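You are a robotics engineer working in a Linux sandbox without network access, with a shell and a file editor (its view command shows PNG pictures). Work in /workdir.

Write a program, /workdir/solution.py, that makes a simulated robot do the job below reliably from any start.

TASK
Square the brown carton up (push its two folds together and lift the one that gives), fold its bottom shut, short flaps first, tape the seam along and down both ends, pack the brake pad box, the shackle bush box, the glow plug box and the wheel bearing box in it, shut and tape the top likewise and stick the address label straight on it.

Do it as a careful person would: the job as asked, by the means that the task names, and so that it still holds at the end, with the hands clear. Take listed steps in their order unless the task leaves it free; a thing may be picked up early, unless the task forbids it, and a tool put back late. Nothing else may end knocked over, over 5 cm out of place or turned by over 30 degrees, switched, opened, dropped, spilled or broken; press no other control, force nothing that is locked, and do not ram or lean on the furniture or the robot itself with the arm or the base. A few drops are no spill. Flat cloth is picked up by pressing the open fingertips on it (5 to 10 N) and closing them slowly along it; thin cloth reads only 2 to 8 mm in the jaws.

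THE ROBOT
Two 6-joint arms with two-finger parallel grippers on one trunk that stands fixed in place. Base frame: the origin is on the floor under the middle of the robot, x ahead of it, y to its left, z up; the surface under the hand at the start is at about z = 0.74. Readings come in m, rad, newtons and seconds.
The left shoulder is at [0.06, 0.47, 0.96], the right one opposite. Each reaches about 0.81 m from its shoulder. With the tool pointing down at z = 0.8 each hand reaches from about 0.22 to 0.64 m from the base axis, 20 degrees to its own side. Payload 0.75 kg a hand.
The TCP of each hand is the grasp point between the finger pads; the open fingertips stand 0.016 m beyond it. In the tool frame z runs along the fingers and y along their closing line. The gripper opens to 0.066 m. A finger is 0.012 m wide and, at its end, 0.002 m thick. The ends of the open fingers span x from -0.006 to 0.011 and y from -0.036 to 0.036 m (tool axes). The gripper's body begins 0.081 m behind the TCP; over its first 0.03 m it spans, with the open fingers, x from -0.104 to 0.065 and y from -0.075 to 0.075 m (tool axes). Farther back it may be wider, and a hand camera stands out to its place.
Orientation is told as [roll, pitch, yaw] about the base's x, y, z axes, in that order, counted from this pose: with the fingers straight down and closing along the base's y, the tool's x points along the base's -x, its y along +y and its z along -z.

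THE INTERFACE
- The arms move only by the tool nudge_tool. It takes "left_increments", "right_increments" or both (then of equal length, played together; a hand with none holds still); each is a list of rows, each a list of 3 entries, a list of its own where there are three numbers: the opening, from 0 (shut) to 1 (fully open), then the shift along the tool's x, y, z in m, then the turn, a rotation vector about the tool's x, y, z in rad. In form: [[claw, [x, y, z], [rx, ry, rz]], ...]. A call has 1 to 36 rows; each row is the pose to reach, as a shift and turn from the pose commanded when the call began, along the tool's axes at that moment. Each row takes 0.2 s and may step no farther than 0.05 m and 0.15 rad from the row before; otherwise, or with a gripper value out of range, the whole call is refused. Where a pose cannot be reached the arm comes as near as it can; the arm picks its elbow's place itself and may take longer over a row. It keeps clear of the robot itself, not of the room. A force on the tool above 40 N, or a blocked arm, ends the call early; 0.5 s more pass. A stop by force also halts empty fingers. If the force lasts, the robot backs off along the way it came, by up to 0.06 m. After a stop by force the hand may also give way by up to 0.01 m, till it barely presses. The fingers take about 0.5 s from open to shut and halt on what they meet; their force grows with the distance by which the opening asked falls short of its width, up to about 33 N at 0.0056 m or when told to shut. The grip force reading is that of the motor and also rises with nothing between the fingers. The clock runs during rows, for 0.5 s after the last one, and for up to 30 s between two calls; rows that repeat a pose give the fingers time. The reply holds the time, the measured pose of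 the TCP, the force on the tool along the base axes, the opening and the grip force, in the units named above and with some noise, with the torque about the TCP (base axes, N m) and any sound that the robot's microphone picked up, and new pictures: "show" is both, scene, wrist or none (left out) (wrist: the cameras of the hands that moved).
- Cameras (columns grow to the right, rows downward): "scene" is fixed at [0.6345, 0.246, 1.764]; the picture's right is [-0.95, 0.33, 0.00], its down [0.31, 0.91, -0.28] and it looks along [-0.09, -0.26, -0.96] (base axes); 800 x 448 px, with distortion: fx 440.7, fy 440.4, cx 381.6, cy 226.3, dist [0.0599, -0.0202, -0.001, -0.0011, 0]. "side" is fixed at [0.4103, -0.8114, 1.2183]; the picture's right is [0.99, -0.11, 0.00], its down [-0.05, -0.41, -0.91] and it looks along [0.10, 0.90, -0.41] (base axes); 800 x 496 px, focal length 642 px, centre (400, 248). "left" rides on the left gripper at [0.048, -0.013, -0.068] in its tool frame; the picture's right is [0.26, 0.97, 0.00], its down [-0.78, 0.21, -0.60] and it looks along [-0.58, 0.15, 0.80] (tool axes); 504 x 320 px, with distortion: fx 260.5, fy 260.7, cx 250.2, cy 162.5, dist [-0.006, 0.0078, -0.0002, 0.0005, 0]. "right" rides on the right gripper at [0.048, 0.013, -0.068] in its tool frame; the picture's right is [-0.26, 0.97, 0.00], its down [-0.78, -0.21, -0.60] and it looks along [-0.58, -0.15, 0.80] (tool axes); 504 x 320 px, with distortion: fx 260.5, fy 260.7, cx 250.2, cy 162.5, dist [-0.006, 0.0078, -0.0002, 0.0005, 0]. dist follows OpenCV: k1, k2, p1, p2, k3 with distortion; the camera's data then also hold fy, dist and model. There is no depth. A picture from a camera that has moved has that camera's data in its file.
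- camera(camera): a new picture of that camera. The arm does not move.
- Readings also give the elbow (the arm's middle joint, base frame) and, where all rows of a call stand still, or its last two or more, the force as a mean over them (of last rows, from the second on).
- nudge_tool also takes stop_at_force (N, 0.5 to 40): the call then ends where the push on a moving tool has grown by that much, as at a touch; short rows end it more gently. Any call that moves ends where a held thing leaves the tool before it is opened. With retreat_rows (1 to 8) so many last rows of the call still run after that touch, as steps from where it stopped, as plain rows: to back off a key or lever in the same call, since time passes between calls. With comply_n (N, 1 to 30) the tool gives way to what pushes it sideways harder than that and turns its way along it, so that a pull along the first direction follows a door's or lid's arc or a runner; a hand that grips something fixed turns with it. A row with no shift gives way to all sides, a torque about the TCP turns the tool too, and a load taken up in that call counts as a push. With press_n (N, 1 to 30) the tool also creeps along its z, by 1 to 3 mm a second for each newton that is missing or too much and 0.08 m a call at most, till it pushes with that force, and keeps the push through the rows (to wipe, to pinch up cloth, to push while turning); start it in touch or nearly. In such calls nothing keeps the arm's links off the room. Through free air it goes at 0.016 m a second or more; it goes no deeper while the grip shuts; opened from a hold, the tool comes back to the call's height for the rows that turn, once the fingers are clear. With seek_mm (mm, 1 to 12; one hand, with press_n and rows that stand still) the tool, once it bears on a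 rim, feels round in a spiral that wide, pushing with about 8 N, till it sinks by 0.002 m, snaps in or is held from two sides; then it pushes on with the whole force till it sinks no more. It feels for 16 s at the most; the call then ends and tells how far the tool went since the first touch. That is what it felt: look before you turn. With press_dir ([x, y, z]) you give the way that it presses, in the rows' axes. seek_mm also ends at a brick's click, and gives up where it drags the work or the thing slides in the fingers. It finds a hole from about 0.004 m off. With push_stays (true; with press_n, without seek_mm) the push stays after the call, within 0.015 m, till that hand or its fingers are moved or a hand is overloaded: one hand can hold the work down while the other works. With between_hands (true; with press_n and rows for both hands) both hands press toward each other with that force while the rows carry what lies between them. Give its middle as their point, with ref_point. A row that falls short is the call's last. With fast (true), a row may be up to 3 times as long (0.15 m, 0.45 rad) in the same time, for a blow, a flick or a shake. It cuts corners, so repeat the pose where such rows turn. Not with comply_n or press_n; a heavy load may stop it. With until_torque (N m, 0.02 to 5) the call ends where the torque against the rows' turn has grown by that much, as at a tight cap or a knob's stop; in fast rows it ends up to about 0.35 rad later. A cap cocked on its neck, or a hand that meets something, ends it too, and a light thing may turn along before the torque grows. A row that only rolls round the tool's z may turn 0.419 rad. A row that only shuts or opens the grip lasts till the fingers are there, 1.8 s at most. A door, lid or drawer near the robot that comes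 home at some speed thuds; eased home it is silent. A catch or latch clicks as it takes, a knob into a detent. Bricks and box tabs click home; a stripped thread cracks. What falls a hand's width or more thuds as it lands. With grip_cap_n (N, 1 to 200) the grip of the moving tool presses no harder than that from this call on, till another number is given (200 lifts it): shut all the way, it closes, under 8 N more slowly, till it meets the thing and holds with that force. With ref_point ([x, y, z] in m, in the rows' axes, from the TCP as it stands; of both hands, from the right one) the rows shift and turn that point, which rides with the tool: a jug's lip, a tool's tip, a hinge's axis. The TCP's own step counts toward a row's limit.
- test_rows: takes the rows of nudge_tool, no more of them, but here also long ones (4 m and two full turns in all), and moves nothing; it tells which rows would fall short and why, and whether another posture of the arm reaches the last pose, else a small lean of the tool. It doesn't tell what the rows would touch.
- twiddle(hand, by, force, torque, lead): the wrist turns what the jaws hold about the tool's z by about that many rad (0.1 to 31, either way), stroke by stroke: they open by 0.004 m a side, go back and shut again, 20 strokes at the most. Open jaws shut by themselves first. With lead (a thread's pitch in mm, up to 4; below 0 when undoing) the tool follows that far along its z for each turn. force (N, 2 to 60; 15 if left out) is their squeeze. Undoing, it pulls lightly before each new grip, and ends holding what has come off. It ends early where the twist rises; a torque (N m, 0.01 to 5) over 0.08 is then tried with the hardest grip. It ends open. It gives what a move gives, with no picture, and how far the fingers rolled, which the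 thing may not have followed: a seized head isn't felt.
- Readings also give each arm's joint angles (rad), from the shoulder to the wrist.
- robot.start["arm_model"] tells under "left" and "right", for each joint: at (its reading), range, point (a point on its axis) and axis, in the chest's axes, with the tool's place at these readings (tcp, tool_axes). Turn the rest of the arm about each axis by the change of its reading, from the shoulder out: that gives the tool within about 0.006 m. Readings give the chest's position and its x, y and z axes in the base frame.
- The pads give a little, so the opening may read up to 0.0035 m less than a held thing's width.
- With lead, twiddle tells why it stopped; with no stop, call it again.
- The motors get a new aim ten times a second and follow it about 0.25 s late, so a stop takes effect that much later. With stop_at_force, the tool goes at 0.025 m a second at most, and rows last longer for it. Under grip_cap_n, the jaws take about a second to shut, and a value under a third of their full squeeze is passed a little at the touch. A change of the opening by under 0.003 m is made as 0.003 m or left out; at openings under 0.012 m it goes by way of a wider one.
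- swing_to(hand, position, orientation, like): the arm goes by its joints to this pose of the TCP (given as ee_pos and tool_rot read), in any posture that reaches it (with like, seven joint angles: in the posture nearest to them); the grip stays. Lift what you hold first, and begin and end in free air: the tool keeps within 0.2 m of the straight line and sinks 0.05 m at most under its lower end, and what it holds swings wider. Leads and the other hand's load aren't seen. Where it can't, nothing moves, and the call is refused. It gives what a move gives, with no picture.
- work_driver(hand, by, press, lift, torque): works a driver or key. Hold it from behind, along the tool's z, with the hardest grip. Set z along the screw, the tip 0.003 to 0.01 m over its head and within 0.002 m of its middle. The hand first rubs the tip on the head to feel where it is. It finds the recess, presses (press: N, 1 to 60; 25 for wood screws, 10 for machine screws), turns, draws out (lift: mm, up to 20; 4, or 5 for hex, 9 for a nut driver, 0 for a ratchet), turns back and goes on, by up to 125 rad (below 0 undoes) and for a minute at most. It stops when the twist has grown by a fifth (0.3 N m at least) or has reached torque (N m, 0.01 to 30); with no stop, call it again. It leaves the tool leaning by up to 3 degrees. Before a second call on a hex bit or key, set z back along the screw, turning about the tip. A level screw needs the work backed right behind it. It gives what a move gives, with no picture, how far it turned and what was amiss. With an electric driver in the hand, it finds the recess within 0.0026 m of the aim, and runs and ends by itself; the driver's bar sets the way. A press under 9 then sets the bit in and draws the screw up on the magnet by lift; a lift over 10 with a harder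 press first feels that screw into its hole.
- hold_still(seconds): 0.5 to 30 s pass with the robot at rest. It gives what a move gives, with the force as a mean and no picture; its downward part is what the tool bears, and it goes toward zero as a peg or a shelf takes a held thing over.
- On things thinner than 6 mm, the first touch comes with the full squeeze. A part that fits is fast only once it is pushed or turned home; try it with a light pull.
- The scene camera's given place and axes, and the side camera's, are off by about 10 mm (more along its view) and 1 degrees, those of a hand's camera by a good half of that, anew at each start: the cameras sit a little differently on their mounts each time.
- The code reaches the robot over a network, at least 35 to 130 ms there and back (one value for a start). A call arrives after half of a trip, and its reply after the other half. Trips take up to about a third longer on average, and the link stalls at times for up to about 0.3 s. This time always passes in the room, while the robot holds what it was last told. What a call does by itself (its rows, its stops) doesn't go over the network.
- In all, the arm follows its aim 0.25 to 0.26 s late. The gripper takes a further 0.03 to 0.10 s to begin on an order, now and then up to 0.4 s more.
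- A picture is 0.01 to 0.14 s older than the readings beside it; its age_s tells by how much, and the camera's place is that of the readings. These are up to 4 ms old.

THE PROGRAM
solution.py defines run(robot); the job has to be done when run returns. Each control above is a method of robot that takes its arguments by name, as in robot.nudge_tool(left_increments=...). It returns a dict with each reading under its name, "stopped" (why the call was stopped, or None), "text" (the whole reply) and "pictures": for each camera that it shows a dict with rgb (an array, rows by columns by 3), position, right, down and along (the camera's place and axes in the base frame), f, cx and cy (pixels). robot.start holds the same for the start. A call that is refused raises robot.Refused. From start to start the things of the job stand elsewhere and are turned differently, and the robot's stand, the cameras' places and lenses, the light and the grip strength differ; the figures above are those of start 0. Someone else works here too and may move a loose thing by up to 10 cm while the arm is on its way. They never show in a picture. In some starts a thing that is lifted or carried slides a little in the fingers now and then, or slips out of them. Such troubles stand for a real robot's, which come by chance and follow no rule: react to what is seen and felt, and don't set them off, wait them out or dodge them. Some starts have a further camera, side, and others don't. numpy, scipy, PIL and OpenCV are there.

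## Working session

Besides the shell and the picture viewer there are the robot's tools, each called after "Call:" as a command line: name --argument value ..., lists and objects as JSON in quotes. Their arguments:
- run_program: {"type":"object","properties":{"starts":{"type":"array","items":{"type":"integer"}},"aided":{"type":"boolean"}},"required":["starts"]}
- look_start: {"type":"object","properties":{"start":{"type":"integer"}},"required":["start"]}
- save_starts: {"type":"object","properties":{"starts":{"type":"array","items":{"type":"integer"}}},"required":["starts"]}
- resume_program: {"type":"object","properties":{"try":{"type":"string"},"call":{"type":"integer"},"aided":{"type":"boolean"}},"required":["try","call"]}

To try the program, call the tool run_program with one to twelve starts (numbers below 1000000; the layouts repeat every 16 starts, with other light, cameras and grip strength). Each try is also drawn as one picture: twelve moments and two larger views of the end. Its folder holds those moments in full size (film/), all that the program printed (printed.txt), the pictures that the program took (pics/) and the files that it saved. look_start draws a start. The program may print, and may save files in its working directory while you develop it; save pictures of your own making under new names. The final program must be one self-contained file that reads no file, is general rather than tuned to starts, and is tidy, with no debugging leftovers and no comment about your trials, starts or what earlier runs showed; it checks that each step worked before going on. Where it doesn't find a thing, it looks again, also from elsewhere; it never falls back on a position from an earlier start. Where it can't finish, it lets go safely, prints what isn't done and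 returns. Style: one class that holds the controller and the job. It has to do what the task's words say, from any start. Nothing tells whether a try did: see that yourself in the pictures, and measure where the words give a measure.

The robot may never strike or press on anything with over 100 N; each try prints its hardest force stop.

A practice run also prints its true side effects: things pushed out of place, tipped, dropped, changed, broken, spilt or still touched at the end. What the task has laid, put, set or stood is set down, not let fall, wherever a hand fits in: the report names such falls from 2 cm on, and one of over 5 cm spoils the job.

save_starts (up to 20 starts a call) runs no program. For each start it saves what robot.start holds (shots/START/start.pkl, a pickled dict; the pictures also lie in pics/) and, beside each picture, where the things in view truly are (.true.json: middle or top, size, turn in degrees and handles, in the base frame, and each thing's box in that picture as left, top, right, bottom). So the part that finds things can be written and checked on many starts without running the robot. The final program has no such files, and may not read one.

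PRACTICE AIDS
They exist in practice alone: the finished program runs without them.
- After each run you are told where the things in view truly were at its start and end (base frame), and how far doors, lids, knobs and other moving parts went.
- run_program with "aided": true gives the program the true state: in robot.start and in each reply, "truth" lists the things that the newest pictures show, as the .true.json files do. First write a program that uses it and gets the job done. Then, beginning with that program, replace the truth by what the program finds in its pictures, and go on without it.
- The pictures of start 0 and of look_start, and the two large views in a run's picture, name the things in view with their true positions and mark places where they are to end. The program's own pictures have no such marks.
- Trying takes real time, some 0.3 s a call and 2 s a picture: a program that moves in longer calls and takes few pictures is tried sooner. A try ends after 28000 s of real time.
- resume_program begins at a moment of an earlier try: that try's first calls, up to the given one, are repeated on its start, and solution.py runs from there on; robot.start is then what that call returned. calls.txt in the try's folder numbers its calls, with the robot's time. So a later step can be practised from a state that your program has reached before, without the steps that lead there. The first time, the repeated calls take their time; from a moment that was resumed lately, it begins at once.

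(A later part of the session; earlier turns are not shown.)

```bash
cd /workdir; cat dev/steps.py; cat dev/dry.py dev/show.sh dev/mont.py dev/crop.py dev/lay.py
```

```text
from core import *
T=np.array([0.005,0,0.016])
def tip(b,h,T=T): p,R=b.pose(h); return p+R@T
def open_up(b,LF,u,v):
    LF=LF-0.01*v; RF=LF-0.37*u; b.grip={h:0 for h in HANDS}; T=np.array([0.0095,0,0.016])
    def do(*ps,step=0.01,hold=2,pic=False):
        w={'left':[],'right':[]}
        for l,r,F,dn,dr,tl,tr in ps:
            RL=tool_axes(-Z*np.cos(rad(tl))-u*np.sin(rad(tl)),-v); RR=tool_axes(-Z*np.cos(rad(tr))+u*np.sin(rad(tr)),v)
            d=unit(l-r); w['left'].append((*lean('left',l-RL@T,RL,-F*u-dn*Z),0)); w['right'].append((*lean('right',r-RR@T,RR,F*d-dr*Z),0))
        b.follow(w,step=step,hold=hold)
        if pic: b.pic('side'); b.angles()
    do((LF+0.01*u+0.08*Z,RF-0.01*u+0.08*Z,0,0,0,10,-4),step=0.04,hold=0)
    do((LF+0.01*u-0.002*Z,RF-0.01*u-0.004*Z,0,3,3,10,-4))
    hl=tip(b,'left',T)[2]-0.74; hr=tip(b,'right',T)[2]-0.74
    do((LF+(hl-0.002)*Z,RF+(hr-0.001)*Z,7,6,2,10,-4))
    l0=tip(b,'left',T); r0=tip(b,'right',T); b.say(np.round(l0-LF,4),np.round(r0-RF,4))
    def arc(th,F,tl=10,tr=0,sh=0): return (l0-0.001*Z-sh*u,r0-sh*u+0.15*(u*(1-np.cos(rad(th)))+Z*(np.sin(rad(th))-0.035)),F,4,0,tl,tr)
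    do(arc(12,10,10,-4),arc(12,21,10,-4),arc(12,21,10,-2),arc(12,21,10,0),arc(12,21,10,2),arc(12,21,10,4),arc(12,15,10,-2),pic=True)
    if b.theta()<4: return None
    do(arc(22,10,10,-3),arc(30,7,10,-3),arc(40,5,10,-3),arc(48,3,10,-3),pic=True)
    return do,arc
def squeeze_pose(h,c,u,w,tau=35,g=1.0):
    s=1 if h=='left' else -1
    z=-s*u*np.cos(rad(tau))-w*np.sin(rad(tau)); R=tool_axes(z,np.cross(z,-w))
    return c-R@np.array([0,0,0.016]),R,g

def tilted(u,t,y): return tool_axes(-Z*np.cos(rad(t))+u*np.sin(rad(t)),y)
def square(b,LF,u,v,look):
    T=np.array([0.0095,0,0.016]); RF=LF-0.37*u; b.grip={h:0 for h in HANDS}
    e=lambda th:-u*np.cos(rad(th))+Z*np.sin(rad(th))
    def L(p,F,t=10): R=tilted(u,-t,-v); return (p-R@T,R,0,F)
    def Rr(p,F,t=-4): R=tilted(u,t,v); return (p-R@T,R,0,F)
    b.move({'left':[L(LF+0.012*u+0.08*Z,0*Z)],'right':[Rr(RF-0.012*u+0.08*Z,0*Z)]},step=0.04)
    b.move({'left':[L(LF+0.012*u,-5*Z)],'right':[Rr(RF-0.012*u,-5*Z)]},step=0.015,hold=1)
    hl=tip(b,'left',T)[2]-0.74; hr=tip(b,'right',T)[2]-0.74
    b.move({'left':[L(LF+hl*Z,-6*u-6*Z)],'right':[Rr(RF+hr*Z,6*u-2*Z)]},step=0.01,hold=1)
    l0=tip(b,'left',T); r0=tip(b,'right',T); b.say(np.round(l0-LF,4),np.round(r0-RF,4))
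    def arc(th,F,tl=10,tr=0,out=0):
        r=r0+0.15*(u+e(th)-0.035*Z)-out*u
        return L(l0,-F*u-6*Z,tl),Rr(r,F*unit(l0-r),tr)
    def do(*w,step=0.012,**k): b.move({'left':[x[0] for x in w],'right':[x[1] for x in w]},step=step,hold=1,**k)
    do(arc(12,10,10,-4),arc(12,21,10,-4),arc(12,21,10,-2),arc(12,21,10,0),arc(12,21,10,2),arc(12,21,10,4),arc(12,15,10,-2)); look()
    do(arc(22,8,10,-3),arc(30,5,10,-3),arc(40,3,12,-3),arc(50,2,15,-3),arc(58,2,20,-3)); look()
    b.l0,b.r0=l0,r0; b.save()
def diamond(b,u0,v0,look,top=125,wait=10,goal=(0.47,-0.20)):
    T=np.array([0.0095,0,0.016]); l0,r0=b.l0,b.r0
    def do(*w,step=0.012,**k): b.move({'left':[x[0] for x in w],'right':[x[1] for x in w]},step=step,hold=1,**k)
    B0=r0+0.15*u0; B0[2]=0.74; span=(l0-B0)@u0; B1=np.array([*goal,0.74]); a0=np.arctan2(u0[0],u0[1])
    def at(th,F,k,out=0):
        u=np.array([np.sin(a0*(1-k)),np.cos(a0*(1-k)),0]); v=np.cross(u,Z); B=B0+(B1-B0)*k
        ps=rad(np.interp(th,[58,70,85,100,115,150],[0,6,18,30,40,55])); t=rad(th)-ps
        l=B+span*(u*np.cos(ps)+Z*np.sin(ps))+(l0[2]-0.74)*Z; r=B+0.15*(-u*np.cos(t)+Z*(np.sin(t)-0.045))-out*u
        RL=tilted(u,-np.interp(th,[58,120,145],[20,30,38]),-v); RR=tilted(u,np.interp(th,[58,120,145],[-3,4,14]),v); d=unit(l-r)
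        return (l-RL@T,RL,0,-F*d-(3 if th<60 else 0)*Z),(r-RR@T,RR,0,F*d)
    do(*[at(t,2,k) for t,k in ((58,0),(70,0.1),(85,0.3),(100,0.6))]); look()
    do(*[at(t,2,k) for t,k in ((112,0.8),(125,1),(top,1))]); look()
    for k in range(wait): b.call('hold_still',seconds=30)
    do(*[at(t,0,1) for t in (125,112,100,90)]); look()
    l,r=at(90,0,1); u=Y
    do(((l[0]-0.05*Z+0.02*u,l[1],0,0*Z),(r[0]-0.015*u,r[1],0,0*Z)),((l[0]-0.05*Z+0.05*u,l[1],0,0*Z),(r[0]-0.05*u,r[1],0,0*Z))); look(); b.save()

def diamond2(b,u0,v0,look,top=148,wait=8,goal=(0.44,-0.065)):
    T=np.array([0.0095,0,0.016]); l0,r0=b.l0,b.r0
    def do(*w,step=0.012,**k): b.move({'left':[x[0] for x in w],'right':[x[1] for x in w]},step=step,hold=1,**k)
    B0=r0+0.15*u0; B0[2]=0.74; span=(l0-B0)@u0; B1=np.array([*goal,0.74]); a0=np.arctan2(u0[0],u0[1])
    def at(th,ps,tl,tr,F,k,out=0,dn=0):
        u=np.array([np.sin(a0*(1-k)),np.cos(a0*(1-k)),0]); v=np.cross(u,Z); B=B0+(B1-B0)*k
        t=rad(th-ps); ps=rad(ps)
        l=B+span*(u*np.cos(ps)+Z*np.sin(ps))+(l0[2]-0.74)*Z+out*u; r=B+0.15*(-u*np.cos(t)+Z*(np.sin(t)-0.045))-out*u
        RL=tilted(u,-tl,-v); RR=tilted(u,tr,v); d=unit(l-r)
        return (l-RL@T,RL,0,-F*d-dn*Z),(r-RR@T,RR,0,F*d)
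    do(at(58,0,20,-3,2,0,dn=3),at(70,6,22,-2,2,0.05),at(85,18,24,0,2,0.15),at(100,30,27,2,2,0.3)); look()
    do(at(115,42,30,8,2,0.5),at(135,58,34,20,2,0.75)); look()
    do(at(top,68,38,28,2,0.9)); look()
    b.call('hold_still',seconds=wait)
    do(at(130,66,38,24,0,1),at(110,65,38,20,0,1),at(96,66,38,15,0,1)); look()
    do(at(92,74,38,12,0,1),at(91,82,38,10,0,1),at(90,86,38,10,0,1)); look()
    do(at(90,86,38,10,0,1,0.02)); look(); b.save()
def wall_pose(h,c,M,tau,half=0.077,F=0,g=1.0,roll=1):
    """M: columns (closing line, wall normal to the left, lean direction); roll=1 camera on the lean side"""
    s=1 if h=='left' else -1; n=s*M[:,1]; w=M[:,2]; t=rad(tau)
    z=-n*np.cos(t)-w*np.sin(t); x=roll*(w*np.cos(t)-n*np.sin(t)); R=np.column_stack([x,np.cross(z,x),z])
    T=np.array([0.00475,0,0.016])
    return c+n*(half+0.00475*abs(np.sin(t)))-R@T,R,g,-F*n
def start_way(b,h,way):
    q=branches(h,way)[0]
    if q[0]<0.1: b.say('  poor way',h,np.round(q[2:5],2))
    b.swing(h,way[0][0],way[0][1],like=q[1])
def flip90(b,c,yaw,goal,look,F=7):
    def at(h,c,az,half=0.077,F=F,yaw=0): return wall_pose(h,np.array(c),Rz(yaw)@Ry(rad(az if h=='right' else 0)),25,half,F,float(h=='right'),roll=-1)
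    g=np.array([*goal,0.92]); W={}
    for h in HANDS:
        W[h]=[at(h,c+0.1*Z,-60,0.11,0,yaw),at(h,c,-60,0.11,0,yaw),at(h,c,-60,0.082,0,yaw),at(h,c,-60,yaw=yaw),
              at(h,c+0.02*Z,-60,yaw=yaw),at(h,g,-60),at(h,g,-15),at(h,g,30),at(h,[*goal,0.875],30),at(h,[*goal,0.862],30),at(h,[*goal,0.862],30,0.079,0),at(h,[*goal,0.866],30,0.11,0)]
        start_way(b,h,W[h])
    def do(i,j,**k): b.move({h:W[h][i:j] for h in HANDS},**k)
    do(1,3); do(3,4,step=0.005,hold=2); look(); do(4,6,step=0.015); look(); do(6,9,step=0.015,tstep=0.08); look(); do(9,12,step=0.008); look()
def stand_way(c0,goal,shift=0,pitch=15):
    """tube lying on a long wall, middle c0, to standing with the seam along x"""
    def at(a,psi,k,depth=0.025,g=0,dz=0):
        A=Rz(rad(psi))@Ry(rad(a)); c=np.array([*(c0[:2]+(np.array(goal)-c0[:2])*k),0.74+0.1255*np.sin(rad(a))+0.0765*np.cos(rad(a))+dz])
        z=Ry(rad(pitch))@X; R=tool_axes(z,np.cross(Y,z)); hinge=np.array([-0.0505,shift*(1-k),0.0755])
        return (c+A@(hinge-(0.075-depth+0.008)*z),A@R,g)
    return at
def pinch(H,out,ang,r=0.058,g=0,x=-X,F=None,lean=0):
    """tool on a flap with hinge point H; ang>0 folds inward; r is the TCP's distance from the hinge"""
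    d=Z*np.cos(rad(ang))-out*np.sin(rad(ang)); z=-d; x=unit(x-z*(x@z)); R=np.column_stack([x,np.cross(z,x),z])@Ry(rad(lean))
    return (H+r*d,R,g,F)
TC=np.array([0.00475,0,0.016])
def push(H,out,ang,R,r=0.055,gap=0,F=0,g=0):
    d=Z*np.cos(rad(ang))-out*np.sin(rad(ang)); n=out*np.cos(rad(ang))+Z*np.sin(rad(ang))
    return (H+r*d+n*(0.002+gap+0.00475*abs(n@R[:,0])+0.002*abs(n@R[:,1]))-R@TC,R,g,-F*n)
def back(w,d,g=None): return (w[0]-d*w[1][:,2],w[1],w[2] if g is None else g)
def leaning(side,fore,y=X):
    """tool whose body leans `side` degrees to +y and `fore` degrees to +x"""
    return tool_axes(-unit([np.tan(rad(fore)),np.tan(rad(side)),1]),y)
def diamond3(b,u0,v0,look,top=133,wait=8,goal=(0.46,-0.23)):
    T=np.array([0.0095,0,0.016]); l0,r0=b.l0,b.r0
    def do(*w,step=0.012,**k): b.move({'left':[x[0] for x in w],'right':[x[1] for x in w]},step=step,hold=1,**k)
    B0=r0+0.15*u0; B0[2]=0.74; span=(l0-B0)@u0; B1=np.array([*goal,0.74]); a0=np.arctan2(u0[0],u0[1])
    def at(th,ps,tl,tr,F,k,out=0,dn=0):
        u=np.array([np.sin(a0*(1-k)),np.cos(a0*(1-k)),0]); v=np.cross(u,Z); B=B0+(B1-B0)*k
        t=rad(th-ps); ps=rad(ps)
        l=B+span*(u*np.cos(ps)+Z*np.sin(ps))+(l0[2]-0.74)*Z; r=B+0.15*(-u*np.cos(t)+Z*(np.sin(t)-0.045))-out*u
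        RL=tilted(u,-tl,-v); RR=tilted(u,tr,v); d=unit(l-r)
        return (l-RL@T,RL,0,-F*d-dn*Z),(r-RR@T,RR,0,F*d)
    do(at(58,0,20,-3,2,0,dn=3),at(70,6,22,-2,2,0.1),at(85,18,24,0,2,0.3),at(100,30,27,2,2,0.6)); look()
    do(at(115,40,30,5,2,0.85),at(top,48,35,10,2,1)); look()
    b.call('hold_still',seconds=wait)
    do(at(120,38,30,6,1,1),at(110,22,26,2,1,1),at(105,8,24,0,1,1),at(102,0,24,0,0,1)); look()
    do(at(102,0,24,0,0,1,0.05),step=0.008); look()
    l,r=at(102,0,24,0,0,1,0.06)
    do(((l[0]+0.015*Y,*l[1:]),r),((l[0]+0.03*Y+0.12*Z,*l[1:]),(r[0]+0.08*Z,*r[1:])),step=0.03); look(); b.save()
def stand(b,c0,goal,look):
    h='right'
    def at(a,k,depth=0.025,g=0,dz=0,pitch=0):
        A=Ry(rad(a)); c=np.array([*(c0[:2]+(np.array(goal)-c0[:2])*k),0.74+0.1255*np.sin(rad(a))+0.0765*np.cos(rad(a))+dz])
        z=Ry(rad(pitch))@X; R=tool_axes(z,np.cross(Y,z)); hinge=np.array([-0.0505,0,0.0755])
        return (c+A@(hinge-0.05*X-(0.008-depth+0.025)*z),A@R,g)
    up=lambda w,d:(w[0]+d*Z,*w[1:])
    pre=[up(at(0,0,-0.03,1,pitch=15),0.06),up(at(0,0,-0.03,1,pitch=15),-0.012),at(0,0,0.025,1,pitch=15)]
    way=[at(15,0.15,dz=0.012),at(30,0.35,dz=0.012),at(45,0.55,dz=0.012),at(60,0.75,dz=0.012),at(75,0.9,dz=0.012),at(90,1,dz=0.008),at(90,1,dz=-0.002)]
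    start_way(b,h,pre+way)
    b.move({h:pre[1:]},step=0.02); b.move({h:[at(0,0,0.025,0,pitch=15)]},hold=3); look()
    b.move({h:way},step=0.02,tstep=0.08,hold=1); look()
    b.to(h,g=0.5,hold=2); b.to(h,b.aim[h][0]+0.045*Z); look(); b.save()
def cat(*ws): return {h:[w[h] for w in ws] for h in HANDS}
def centre(b):
    t=b.truth
    if 'back wall' in t: return (np.array(t['brown carton']['centre'])+t['back wall']['centre'])/2
    return (np.array(t['left wall']['centre'])+t['right wall']['centre'])/2
def fold_pair(b,c,half,look,stages,lean=47,F=4,r=0.055):
    R={'left':leaning(lean,0,-X),'right':leaning(-lean,0,X)}; S={'left':Y,'right':-Y}
    def at(a,r=r,gap=0,F=F): return {h:push(c+half*S[h],S[h],a,R[h],r,gap,F) for h in HANDS}
    W=cat(at(0,0.11,0.06,0),at(0,r,0.02,0),at(0),at(50),at(90))
    for h in HANDS: b.to(h,g=0); start_way(b,h,W[h])
    b.move(cat(at(0,r,0.02,0))); b.save()
    for angs in stages:
        b.move(cat(*[at(a) for a in angs]),step=0.012,hold=1); look()
        if b.last['stopped']: break
    b.save(); return at
def quarter(b,c,goal,look):
    h='right'
    def at(k,dz=0,g=0):
        A=Rz(rad(-90*k)); cc=np.array([*(c[:2]+(np.array(goal)-c[:2])*k),0.916+dz])
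        return pinch(cc+A@X*0.077,A@X,0,g=g,x=-A@Y)
    W=[at(0,0.05,0.7),at(0,0,0.7),at(0),at(0,0.008),at(0.33,0.008),at(0.66,0.008),at(1,0.008),at(1,-0.002)]
    b.to(h,g=0.7); start_way(b,h,W); b.move({h:W[1:2]}); b.move({h:W[2:3]},hold=3); b.move({h:W[3:]},step=0.02,tstep=0.08,hold=1)
    b.to(h,g=0.5,hold=2); b.to(h,b.aim[h][0]+0.045*Z); look(); b.save()
def quarter(b,c,goal,look):
    h='right'
    def at(k,dz=0,g=0):
        A=Rz(rad(90*k)); cc=np.array([*(c[:2]+(np.array(goal)-c[:2])*k),0.916+dz])
        return pinch(cc-A@X*0.077,-A@X,0,g=g,x=A@Y)
    W=[at(0,0.05,0.7),at(0,0,0.7),at(0),at(0,0.008),at(0.33,0.008),at(0.66,0.008),at(1,0.008),at(1,-0.002)]
    b.say([np.round(x[2:5],2) for x in branches(h,W)])
    b.to(h,g=0.7); start_way(b,h,W); b.move({h:W[1:2]}); b.move({h:W[2:3]},hold=3); b.move({h:W[3:]},step=0.02,tstep=0.08,hold=1)
    b.to(h,g=0.5,hold=2); b.to(h,b.aim[h][0]+0.045*Z); look(); b.save()
def straddle(b,h,H,out,look,lean=15,tilt=-12,depth=0.032):
    def at(off,z,g,l=0):
        R=turn(np.cross(Z,out),rad(l))@Ry(rad(tilt))@DOWN
        return (H-off*out+z*Z-R@TC,R,g)
    W=[at(0.008,0.08,1,lean),at(0.012,0.02,1,lean/2),at(0.012,-depth,1)]
    b.to(h,g=1); start_way(b,h,W); b.move({h:W[1:]},step=0.015)
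    b.move({h:[at(0.033*g-0.003,-depth,g) for g in (0.7,0.5,0.33)]},hold=2); look()
    b.move({h:[at(0.025,-depth,0.9),at(0.02,0.02,0.9,lean/2),at(0.01,0.08,0.9,lean)]}); look()
def straddle(b,h,H,out,look,lean=15,tilt=-12,depth=0.032,shut=0.1):
    def at(off,z,g,l=0):
        R=turn(np.cross(Z,out),rad(l))@Ry(rad(tilt))@DOWN
        return (H-off*out+z*Z-R@TC,R,g)
    W=[at(0.008,0.08,1,lean),at(0.012,0.02,1,lean/2),at(0.012,-depth,1)]
    b.to(h,g=1); start_way(b,h,W); b.move({h:W[1:]},step=0.015)
    for k in range(3):
        r=b.move({h:[at(0.033*g-0.003,-depth,g) for g in (0.7,0.5,0.3,shut) if g==shut or g<b.last[h+'_opening']/0.066]},hold=2)
        if not r['stopped']: break
    look(); b.say(b.last[h+'_gripper_force'])
    b.move({h:[at(0.025,-depth,0.9),at(0.02,0.02,0.9,lean/2),at(0.01,0.08,0.9,lean)]}); look()
def gun_frame(d=32):
    d=rad(d); gx=-X*np.cos(d)+Z*np.sin(d); G=np.column_stack([gx,Y,np.cross(gx,Y)]); return G,G@[0.192,-0.033,0.013]
def gun_pose(p,lean,F=None,e=0,d=32,t=-X):
    G,ro=gun_frame(d); l=rad(lean); a=-Z*np.cos(l)-t*np.sin(l); bl=-t*np.cos(l)+Z*np.sin(l)
    R=turn(a,rad(0))@turn(bl,rad(e))@np.column_stack([a,bl,np.cross(a,bl)])@G.T
    return (np.array(p)-R@ro,R,0,F)
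def gun_true(b):
    t=b.truth.get('red tape gun')
    if not t: return
    c=np.array(t['centre']); hp=np.array(t['handles'][0]); d=unit(c-hp); p,R=b.pose('right'); best=None
    for a in np.arange(-60,60,0.25):
        gy=-unit(R[:,1]-d*(R[:,1]@d)); gz=turn(d,rad(a))@np.cross(d,gy); e=abs(np.degrees(np.arccos(gz[2]))-t['tilt'])+0.15*abs(a)
        if best is None or e<best[0]: best=(e,gz)
    gz=best[1]; gx=turn(gz,-np.arctan2(0.018,0.093))@d; gy=np.cross(gz,gx); ro=hp+0.235*gx-0.033*gy
    b.say('    roller',np.round(ro,3),'gz',np.round(gz,2),'lean %.0f'%np.degrees(np.arctan2(gx[0],-gx[2])),'in tool',np.round(R.T@(ro-p),3),'gx',np.round(R.T@gx,2)); return ro
def gun_frame(d=45):
    d=rad(d); gx=X*np.cos(d)+Z*np.sin(d); G=np.column_stack([gx,-Y,np.cross(gx,-Y)]); return G,G@[0.192,-0.033,0.0]
def gun_back(b,p,look):
    R=Ry(rad(-34))@Rz(np.pi)@DOWN
    b.move({'right':[gun_pose([0.30,-0.25,0.95],20,d=55),gun_pose([0.45,-0.33,0.90],12,d=55),(p+0.12*Z,R,0)]},step=0.025,tstep=0.09,hold=1); look()
    b.to('right',p+0.03*Z,step=0.012); b.weight['right']=0; b.to('right',p,step=0.008,hold=1); look()
    b.to('right',g=0.75,hold=3); b.to('right',p+0.12*Z); b.arm={}; look()
def flip(b,c,yaw,goal,look,F=7,way=1):
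    def at(h,c,rho,tau,gap=0,F=F,yaw=0):
        s=1 if h=='left' else -1; A=Rz(yaw); n=s*A[:,1]; t=rad(tau); w=A@Ry(rad(rho))@Z
        z=-n*np.cos(t)-w*np.sin(t); x=w*np.cos(t)-n*np.sin(t); R=np.column_stack([x,np.cross(z,x),z])
        return (np.array(c)+n*(0.078+gap+0.00475*abs(np.sin(t)))-R@TC,R,float(h=='right'),-F*n)
    c0=np.array([*c[:2],0.853]); m=np.array([*goal,0.92]); e=np.array([*goal,0.808])
    K=[(c0+0.10*Z,180,-25,0.06,0,yaw),(c0,180,-15,0.03,0,yaw),(c0,180,-15,0.004,0,yaw),(c0,180,-15,0,F,yaw),(c0+0.02*Z,180,-15,0,F,yaw),(m,180,-5,0,F,0),(m,120,3,0,F,0),(m,60,8,0,F,0),(m,0,15,0,F,0),(e+0.02*Z,0,40,0,F,0),(e-0.003*Z,0,42,0,F,0),(e,0,42,0.003,0,0),(e+0.01*Z,0,42,0.03,0,0),(e+0.12*Z,0,42,0.05,0,0)]
    W={'right':[at('right',k[0],way*k[1],*k[2:]) for k in K],'left':[at('left',k[0],0,50,*k[3:]) for k in K]}
    for h in HANDS: b.say([np.round(x[2:5],2) for x in branches(h,W[h])]); b.to(h,g=W[h][0][2]); start_way(b,h,W[h])
    def do(i,j,**k): b.move({h:W[h][i:j] for h in HANDS},**k)
    do(1,3); do(3,4,step=0.005,hold=2); look(); do(4,6,step=0.015); look(); do(6,7,tstep=0.1); look(); do(7,9,tstep=0.1); look(); do(9,11,step=0.012,hold=1); look(); do(11,14); look()

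def carton(b):
    """middle and yaw (seam along x) from the truth"""
    t=b.truth; a=rad((t['brown carton']['yaw']+90)%180-90) if 'brown carton' in t else 0
    k=[n for n in t if n.endswith('inside') or 'inside' in n]
    return np.array(t[k[0]].get('top',t[k[0]].get('centre'))),a
def spread(b,c,yaw,look,lean=25,top=-105):
    A=Rz(yaw); S={'left':A@Y,'right':-A@Y}; R={'left':A@leaning(lean,0,-X),'right':A@leaning(-lean,0,X)}
    for h in HANDS:
        if R[h][:,0]@S[h]>0: R[h]=R[h]@Rz(np.pi)
    def at(h,a,F=0,r=0.057):
        d=Z*np.cos(rad(a))-S[h]*np.sin(rad(a)); n=S[h]*np.cos(rad(a))+Z*np.sin(rad(a))
        return (np.array([*c[:2],0.845])+0.0765*S[h]+r*d-0.004*n-R[h]@TC,R[h],0,F*n)
    W={h:[at(h,12,0,0.10),at(h,25),at(h,0,2),at(h,-25,4),at(h,-50,5),at(h,-75,5),at(h,-90,5),at(h,top,5),at(h,-80),at(h,-55),at(h,-35),at(h,-25,0,0.11)] for h in HANDS}
    for h in HANDS: b.to(h,g=0); start_way(b,h,W[h])
    def do(i,j,**k): b.move({h:W[h][i:j] for h in HANDS},**k)
    do(1,2); look(); do(2,5,step=0.012); look(); do(5,8,step=0.012,hold=3); look(); do(8,12,step=0.02); look()
def drag(b,c,yaw,goal,look,z=0.81):
    s=np.sign(goal[1]-c[1])
    def at(c,yaw,z,gap=0,F=0):
        A=Rz(yaw); n=s*A@Y; R=tool_axes(-Z,np.cross(-Z,n)); R=turn(np.cross(Z,n),rad(-8))@R
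        return (np.array([*c[:2],z])+n*(0.071-gap)-R@[0.0095,0,0.016],R,1,F*n)
    W=[at(c,yaw,0.95,0.03),at(c,yaw,z,0.015),at(c,yaw,z),at(goal,0,z,0,0.5),at(goal,0,z,0.02),at(goal,0,0.95,0.03)]
    b.to('right',g=1); start_way(b,'right',W); b.move({'right':W[1:2]}); b.move({'right':W[2:4]},step=0.012,hold=1); look(); b.move({'right':W[4:]}); look()
import sys,os,runpy,pickle,glob; sys.path.insert(0,'/workdir/dev')
from core import *
import core
class Fake:
    class Refused(Exception): pass
    def __init__(s):
        s.start=pickle.load(open('/workdir/shots/12/start.pkl','rb')); s.start['truth']=[]
        s.p={h:(np.array(s.start[h+'_ee_pos']),DOWN) for h in HANDS}; s.q={h:q6(s.start[h+'_joint angles']) for h in HANDS}; s.g={h:1 for h in HANDS}; s.t=0
    def reply(s):
        r={'clock':s.t,'stopped':None,'text':'','pictures':{}}
        for h in HANDS:
            r.update({h+'_ee_pos':s.p[h][0],h+'_tool_rot':R2rpy(s.p[h][1]),h+'_ft_force':[0,0,0],h+'_opening':0.066*s.g[h],h+'_gripper_force':0,h+'_joint angles':np.insert(s.q[h],2,0),h+'_wrist_torque':[0,0,0]})
        return r
    def put(s,h,p,R,tag):
        S=ik_all(h,p,R); s.p[h]=(p,R)
        if not S: print('  REACH',tag,h,np.round(p,3)); return
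        q=min(S,key=lambda x:np.abs(x-s.q[h]).sum())
        if margin(q)<0.03 or (tag!='swing' and np.abs(q-s.q[h]).max()>0.6): print('  LIMIT/JUMP',tag,h,np.round(p,3),np.round(q,2))
        s.q[h]=q
    def nudge_tool(s,**k):
        for h in HANDS:
            p0,R0=s.p[h]
            for g,d,r in k.get(h+'_increments',[]): s.g[h]=g; s.put(h,p0+R0@d,R0@Rot.from_rotvec(r).as_matrix(),'row')
        s.t+=0.5+0.2*max(len(k.get(h+'_increments',[])) for h in HANDS); return s.reply()
    def swing_to(s,hand,position,orientation,like=None):
        if like is not None: s.q[hand]=q6(like)
        s.put(hand,np.array(position),rpy2R(orientation),'swing'); s.t+=1.5; return s.reply()
    def hold_still(s,seconds): s.t+=seconds; return s.reply()
    def camera(s,camera): r=s.reply(); return r
f=Fake(); L=Core.load
def load(s,run,n):
    L(s,run,n); f.p=dict(s.cmd); f.q=dict(s.q); f.g=dict(s.grip); s.last=f.reply()
Core.load=load; Core.pic=lambda s,*c:{}; Core.save=lambda s:None; Core.angles=lambda s:None; Core.tell=lambda s,*k:None
Core.say=lambda s,*a: print(*a) if 'UNREACH' in str(a[0]) or 'poor' in str(a[0]) or len(sys.argv)>1 else None
os.makedirs('/tmp/dry',exist_ok=True); os.chdir('/tmp/dry')
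runpy.run_path('/workdir/solution.py')['run'](f); print('dry ok',round(f.t))
#!/bin/bash
# show.sh [cols width]: log and montage of the last run
D=$(ls -d /workdir/runs/* | tail -1); awk '!(/UNREACH/ && p){print} {p=/UNREACH/}' $D/log.txt | cut -c1-${W:-200} | grep -v "${V:-^XXX}"; rm -f /workdir/v/m.png; python3 /workdir/dev/mont.py /workdir/v/m.png ${1:-3} ${2:-520} $D/p[0-9]*.jpg
import sys,cv2,numpy as np,os
out,cols,sc=sys.argv[1],int(sys.argv[2]),float(sys.argv[3]); ims=[]
W=int(sc) if sc>10 else None
for f in sys.argv[4:]:
    im=cv2.imread(f); k=W/im.shape[1] if W else sc
    im=cv2.resize(im,None,fx=k,fy=k,interpolation=cv2.INTER_AREA if k<1 else cv2.INTER_CUBIC)
    cv2.putText(im,os.path.basename(f)[:-4],(3,14),0,0.5,(0,255,255),1); ims.append(im)
h=max(i.shape[0] for i in ims); w=max(i.shape[1] for i in ims); rows=-(-len(ims)//cols)
M=np.zeros((rows*h,min(cols,len(ims))*w,3),np.uint8)
for k,i in enumerate(ims): M[k//cols*h:k//cols*h+i.shape[0],k%cols*w:k%cols*w+i.shape[1]]=i
cv2.imwrite(out,M)
import sys,cv2,numpy as np
# crop.py size file:x:y:halfwidth ...
S=int(sys.argv[1]); ims=[]
for a in sys.argv[2:]:
    f,x,y,r=a.split(':'); x,y,r=int(x),int(y),int(r); im=cv2.imread(__import__("glob").glob(f)[0])
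    c=cv2.getRectSubPix(im,(2*r,2*r),(x,y)); c=cv2.resize(c,(S,S),interpolation=cv2.INTER_CUBIC); ims.append((255*(c/255.)**0.7).astype(np.uint8))
n=max(1,1600//S); ims+= [ims[0]*0]*(-len(ims)%n if len(ims)>n else 0)
cv2.imwrite('/workdir/v/m.png',np.vstack([np.hstack(ims[i:i+n]) for i in range(0,len(ims),n)]))
import json,glob,numpy as np
def truth(s):
    T={}
    for f in glob.glob(f'/workdir/shots/{s}/pics/*.true.json'):
        d=json.load(open(f))
        for t in (d if isinstance(d,list) else d.get('things',d)): T[t['name']]=t
    return T
def flat(T):
    if 'brown carton' in T:
        t=T['brown carton']; a=np.radians(t['yaw']); u=-np.array([np.cos(a),np.sin(a),0]); return np.array(t['centre'])+0.11*u,u
    l=np.array(T['brown carton left wall']['centre']); r=np.array(T['brown carton back wall']['centre']); u=(l-r)*[1,1,0]; u/=np.linalg.norm(u); return l+0.075*u,u
if __name__=='__main__':
    import cv2
    ims=[]
    for s in range(16):
        T=truth(s); LF,u=flat(T); v=np.cross(u,[0,0,1]); im=np.full((240,400,3),255,np.uint8)
        px=lambda p:(int((0.5-p[1])*330),int((0.85-p[0])*330))
        def rect(c,a,b,col): cv2.polylines(im,[np.array([px(c+i*a+j*b) for i,j in((1,1),(1,-1),(-1,-1),(-1,1))])],1,col,1,16)
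        for y in np.arange(-0.6,0.5,0.1): cv2.line(im,px([0,y]),px([1,y]),(200,200,200) if abs(y)>.01 else (120,120,120))
        for x in np.arange(0.2,0.9,0.1): cv2.line(im,px([x,-1]),px([x,1]),(200,200,200) if abs(x-0.4)>.01 else (120,120,120))
        rect(LF-0.185*u,0.185*u,0.125*v,(0,80,160))
        for n,t in T.items():
            if 'size' in t and 'centre' in t and not n.startswith('brown'):
                a=np.radians(t['yaw']); e=np.array([np.cos(a),np.sin(a),0]); rect(np.array(t['centre']),e*t['size'][0]/2,np.cross(e,[0,0,1])*t['size'][1]/2,(0,0,255) if 'gun' in n else (0,140,0) if 'box' in n else (0,0,0))
        cv2.putText(im,str(s),(3,15),0,0.5,(0,0,0)); ims.append(im)
    cv2.imwrite('/workdir/v/m.png',np.vstack([np.hstack(ims[i*4:i*4+4]) for i in range(4)]))
```

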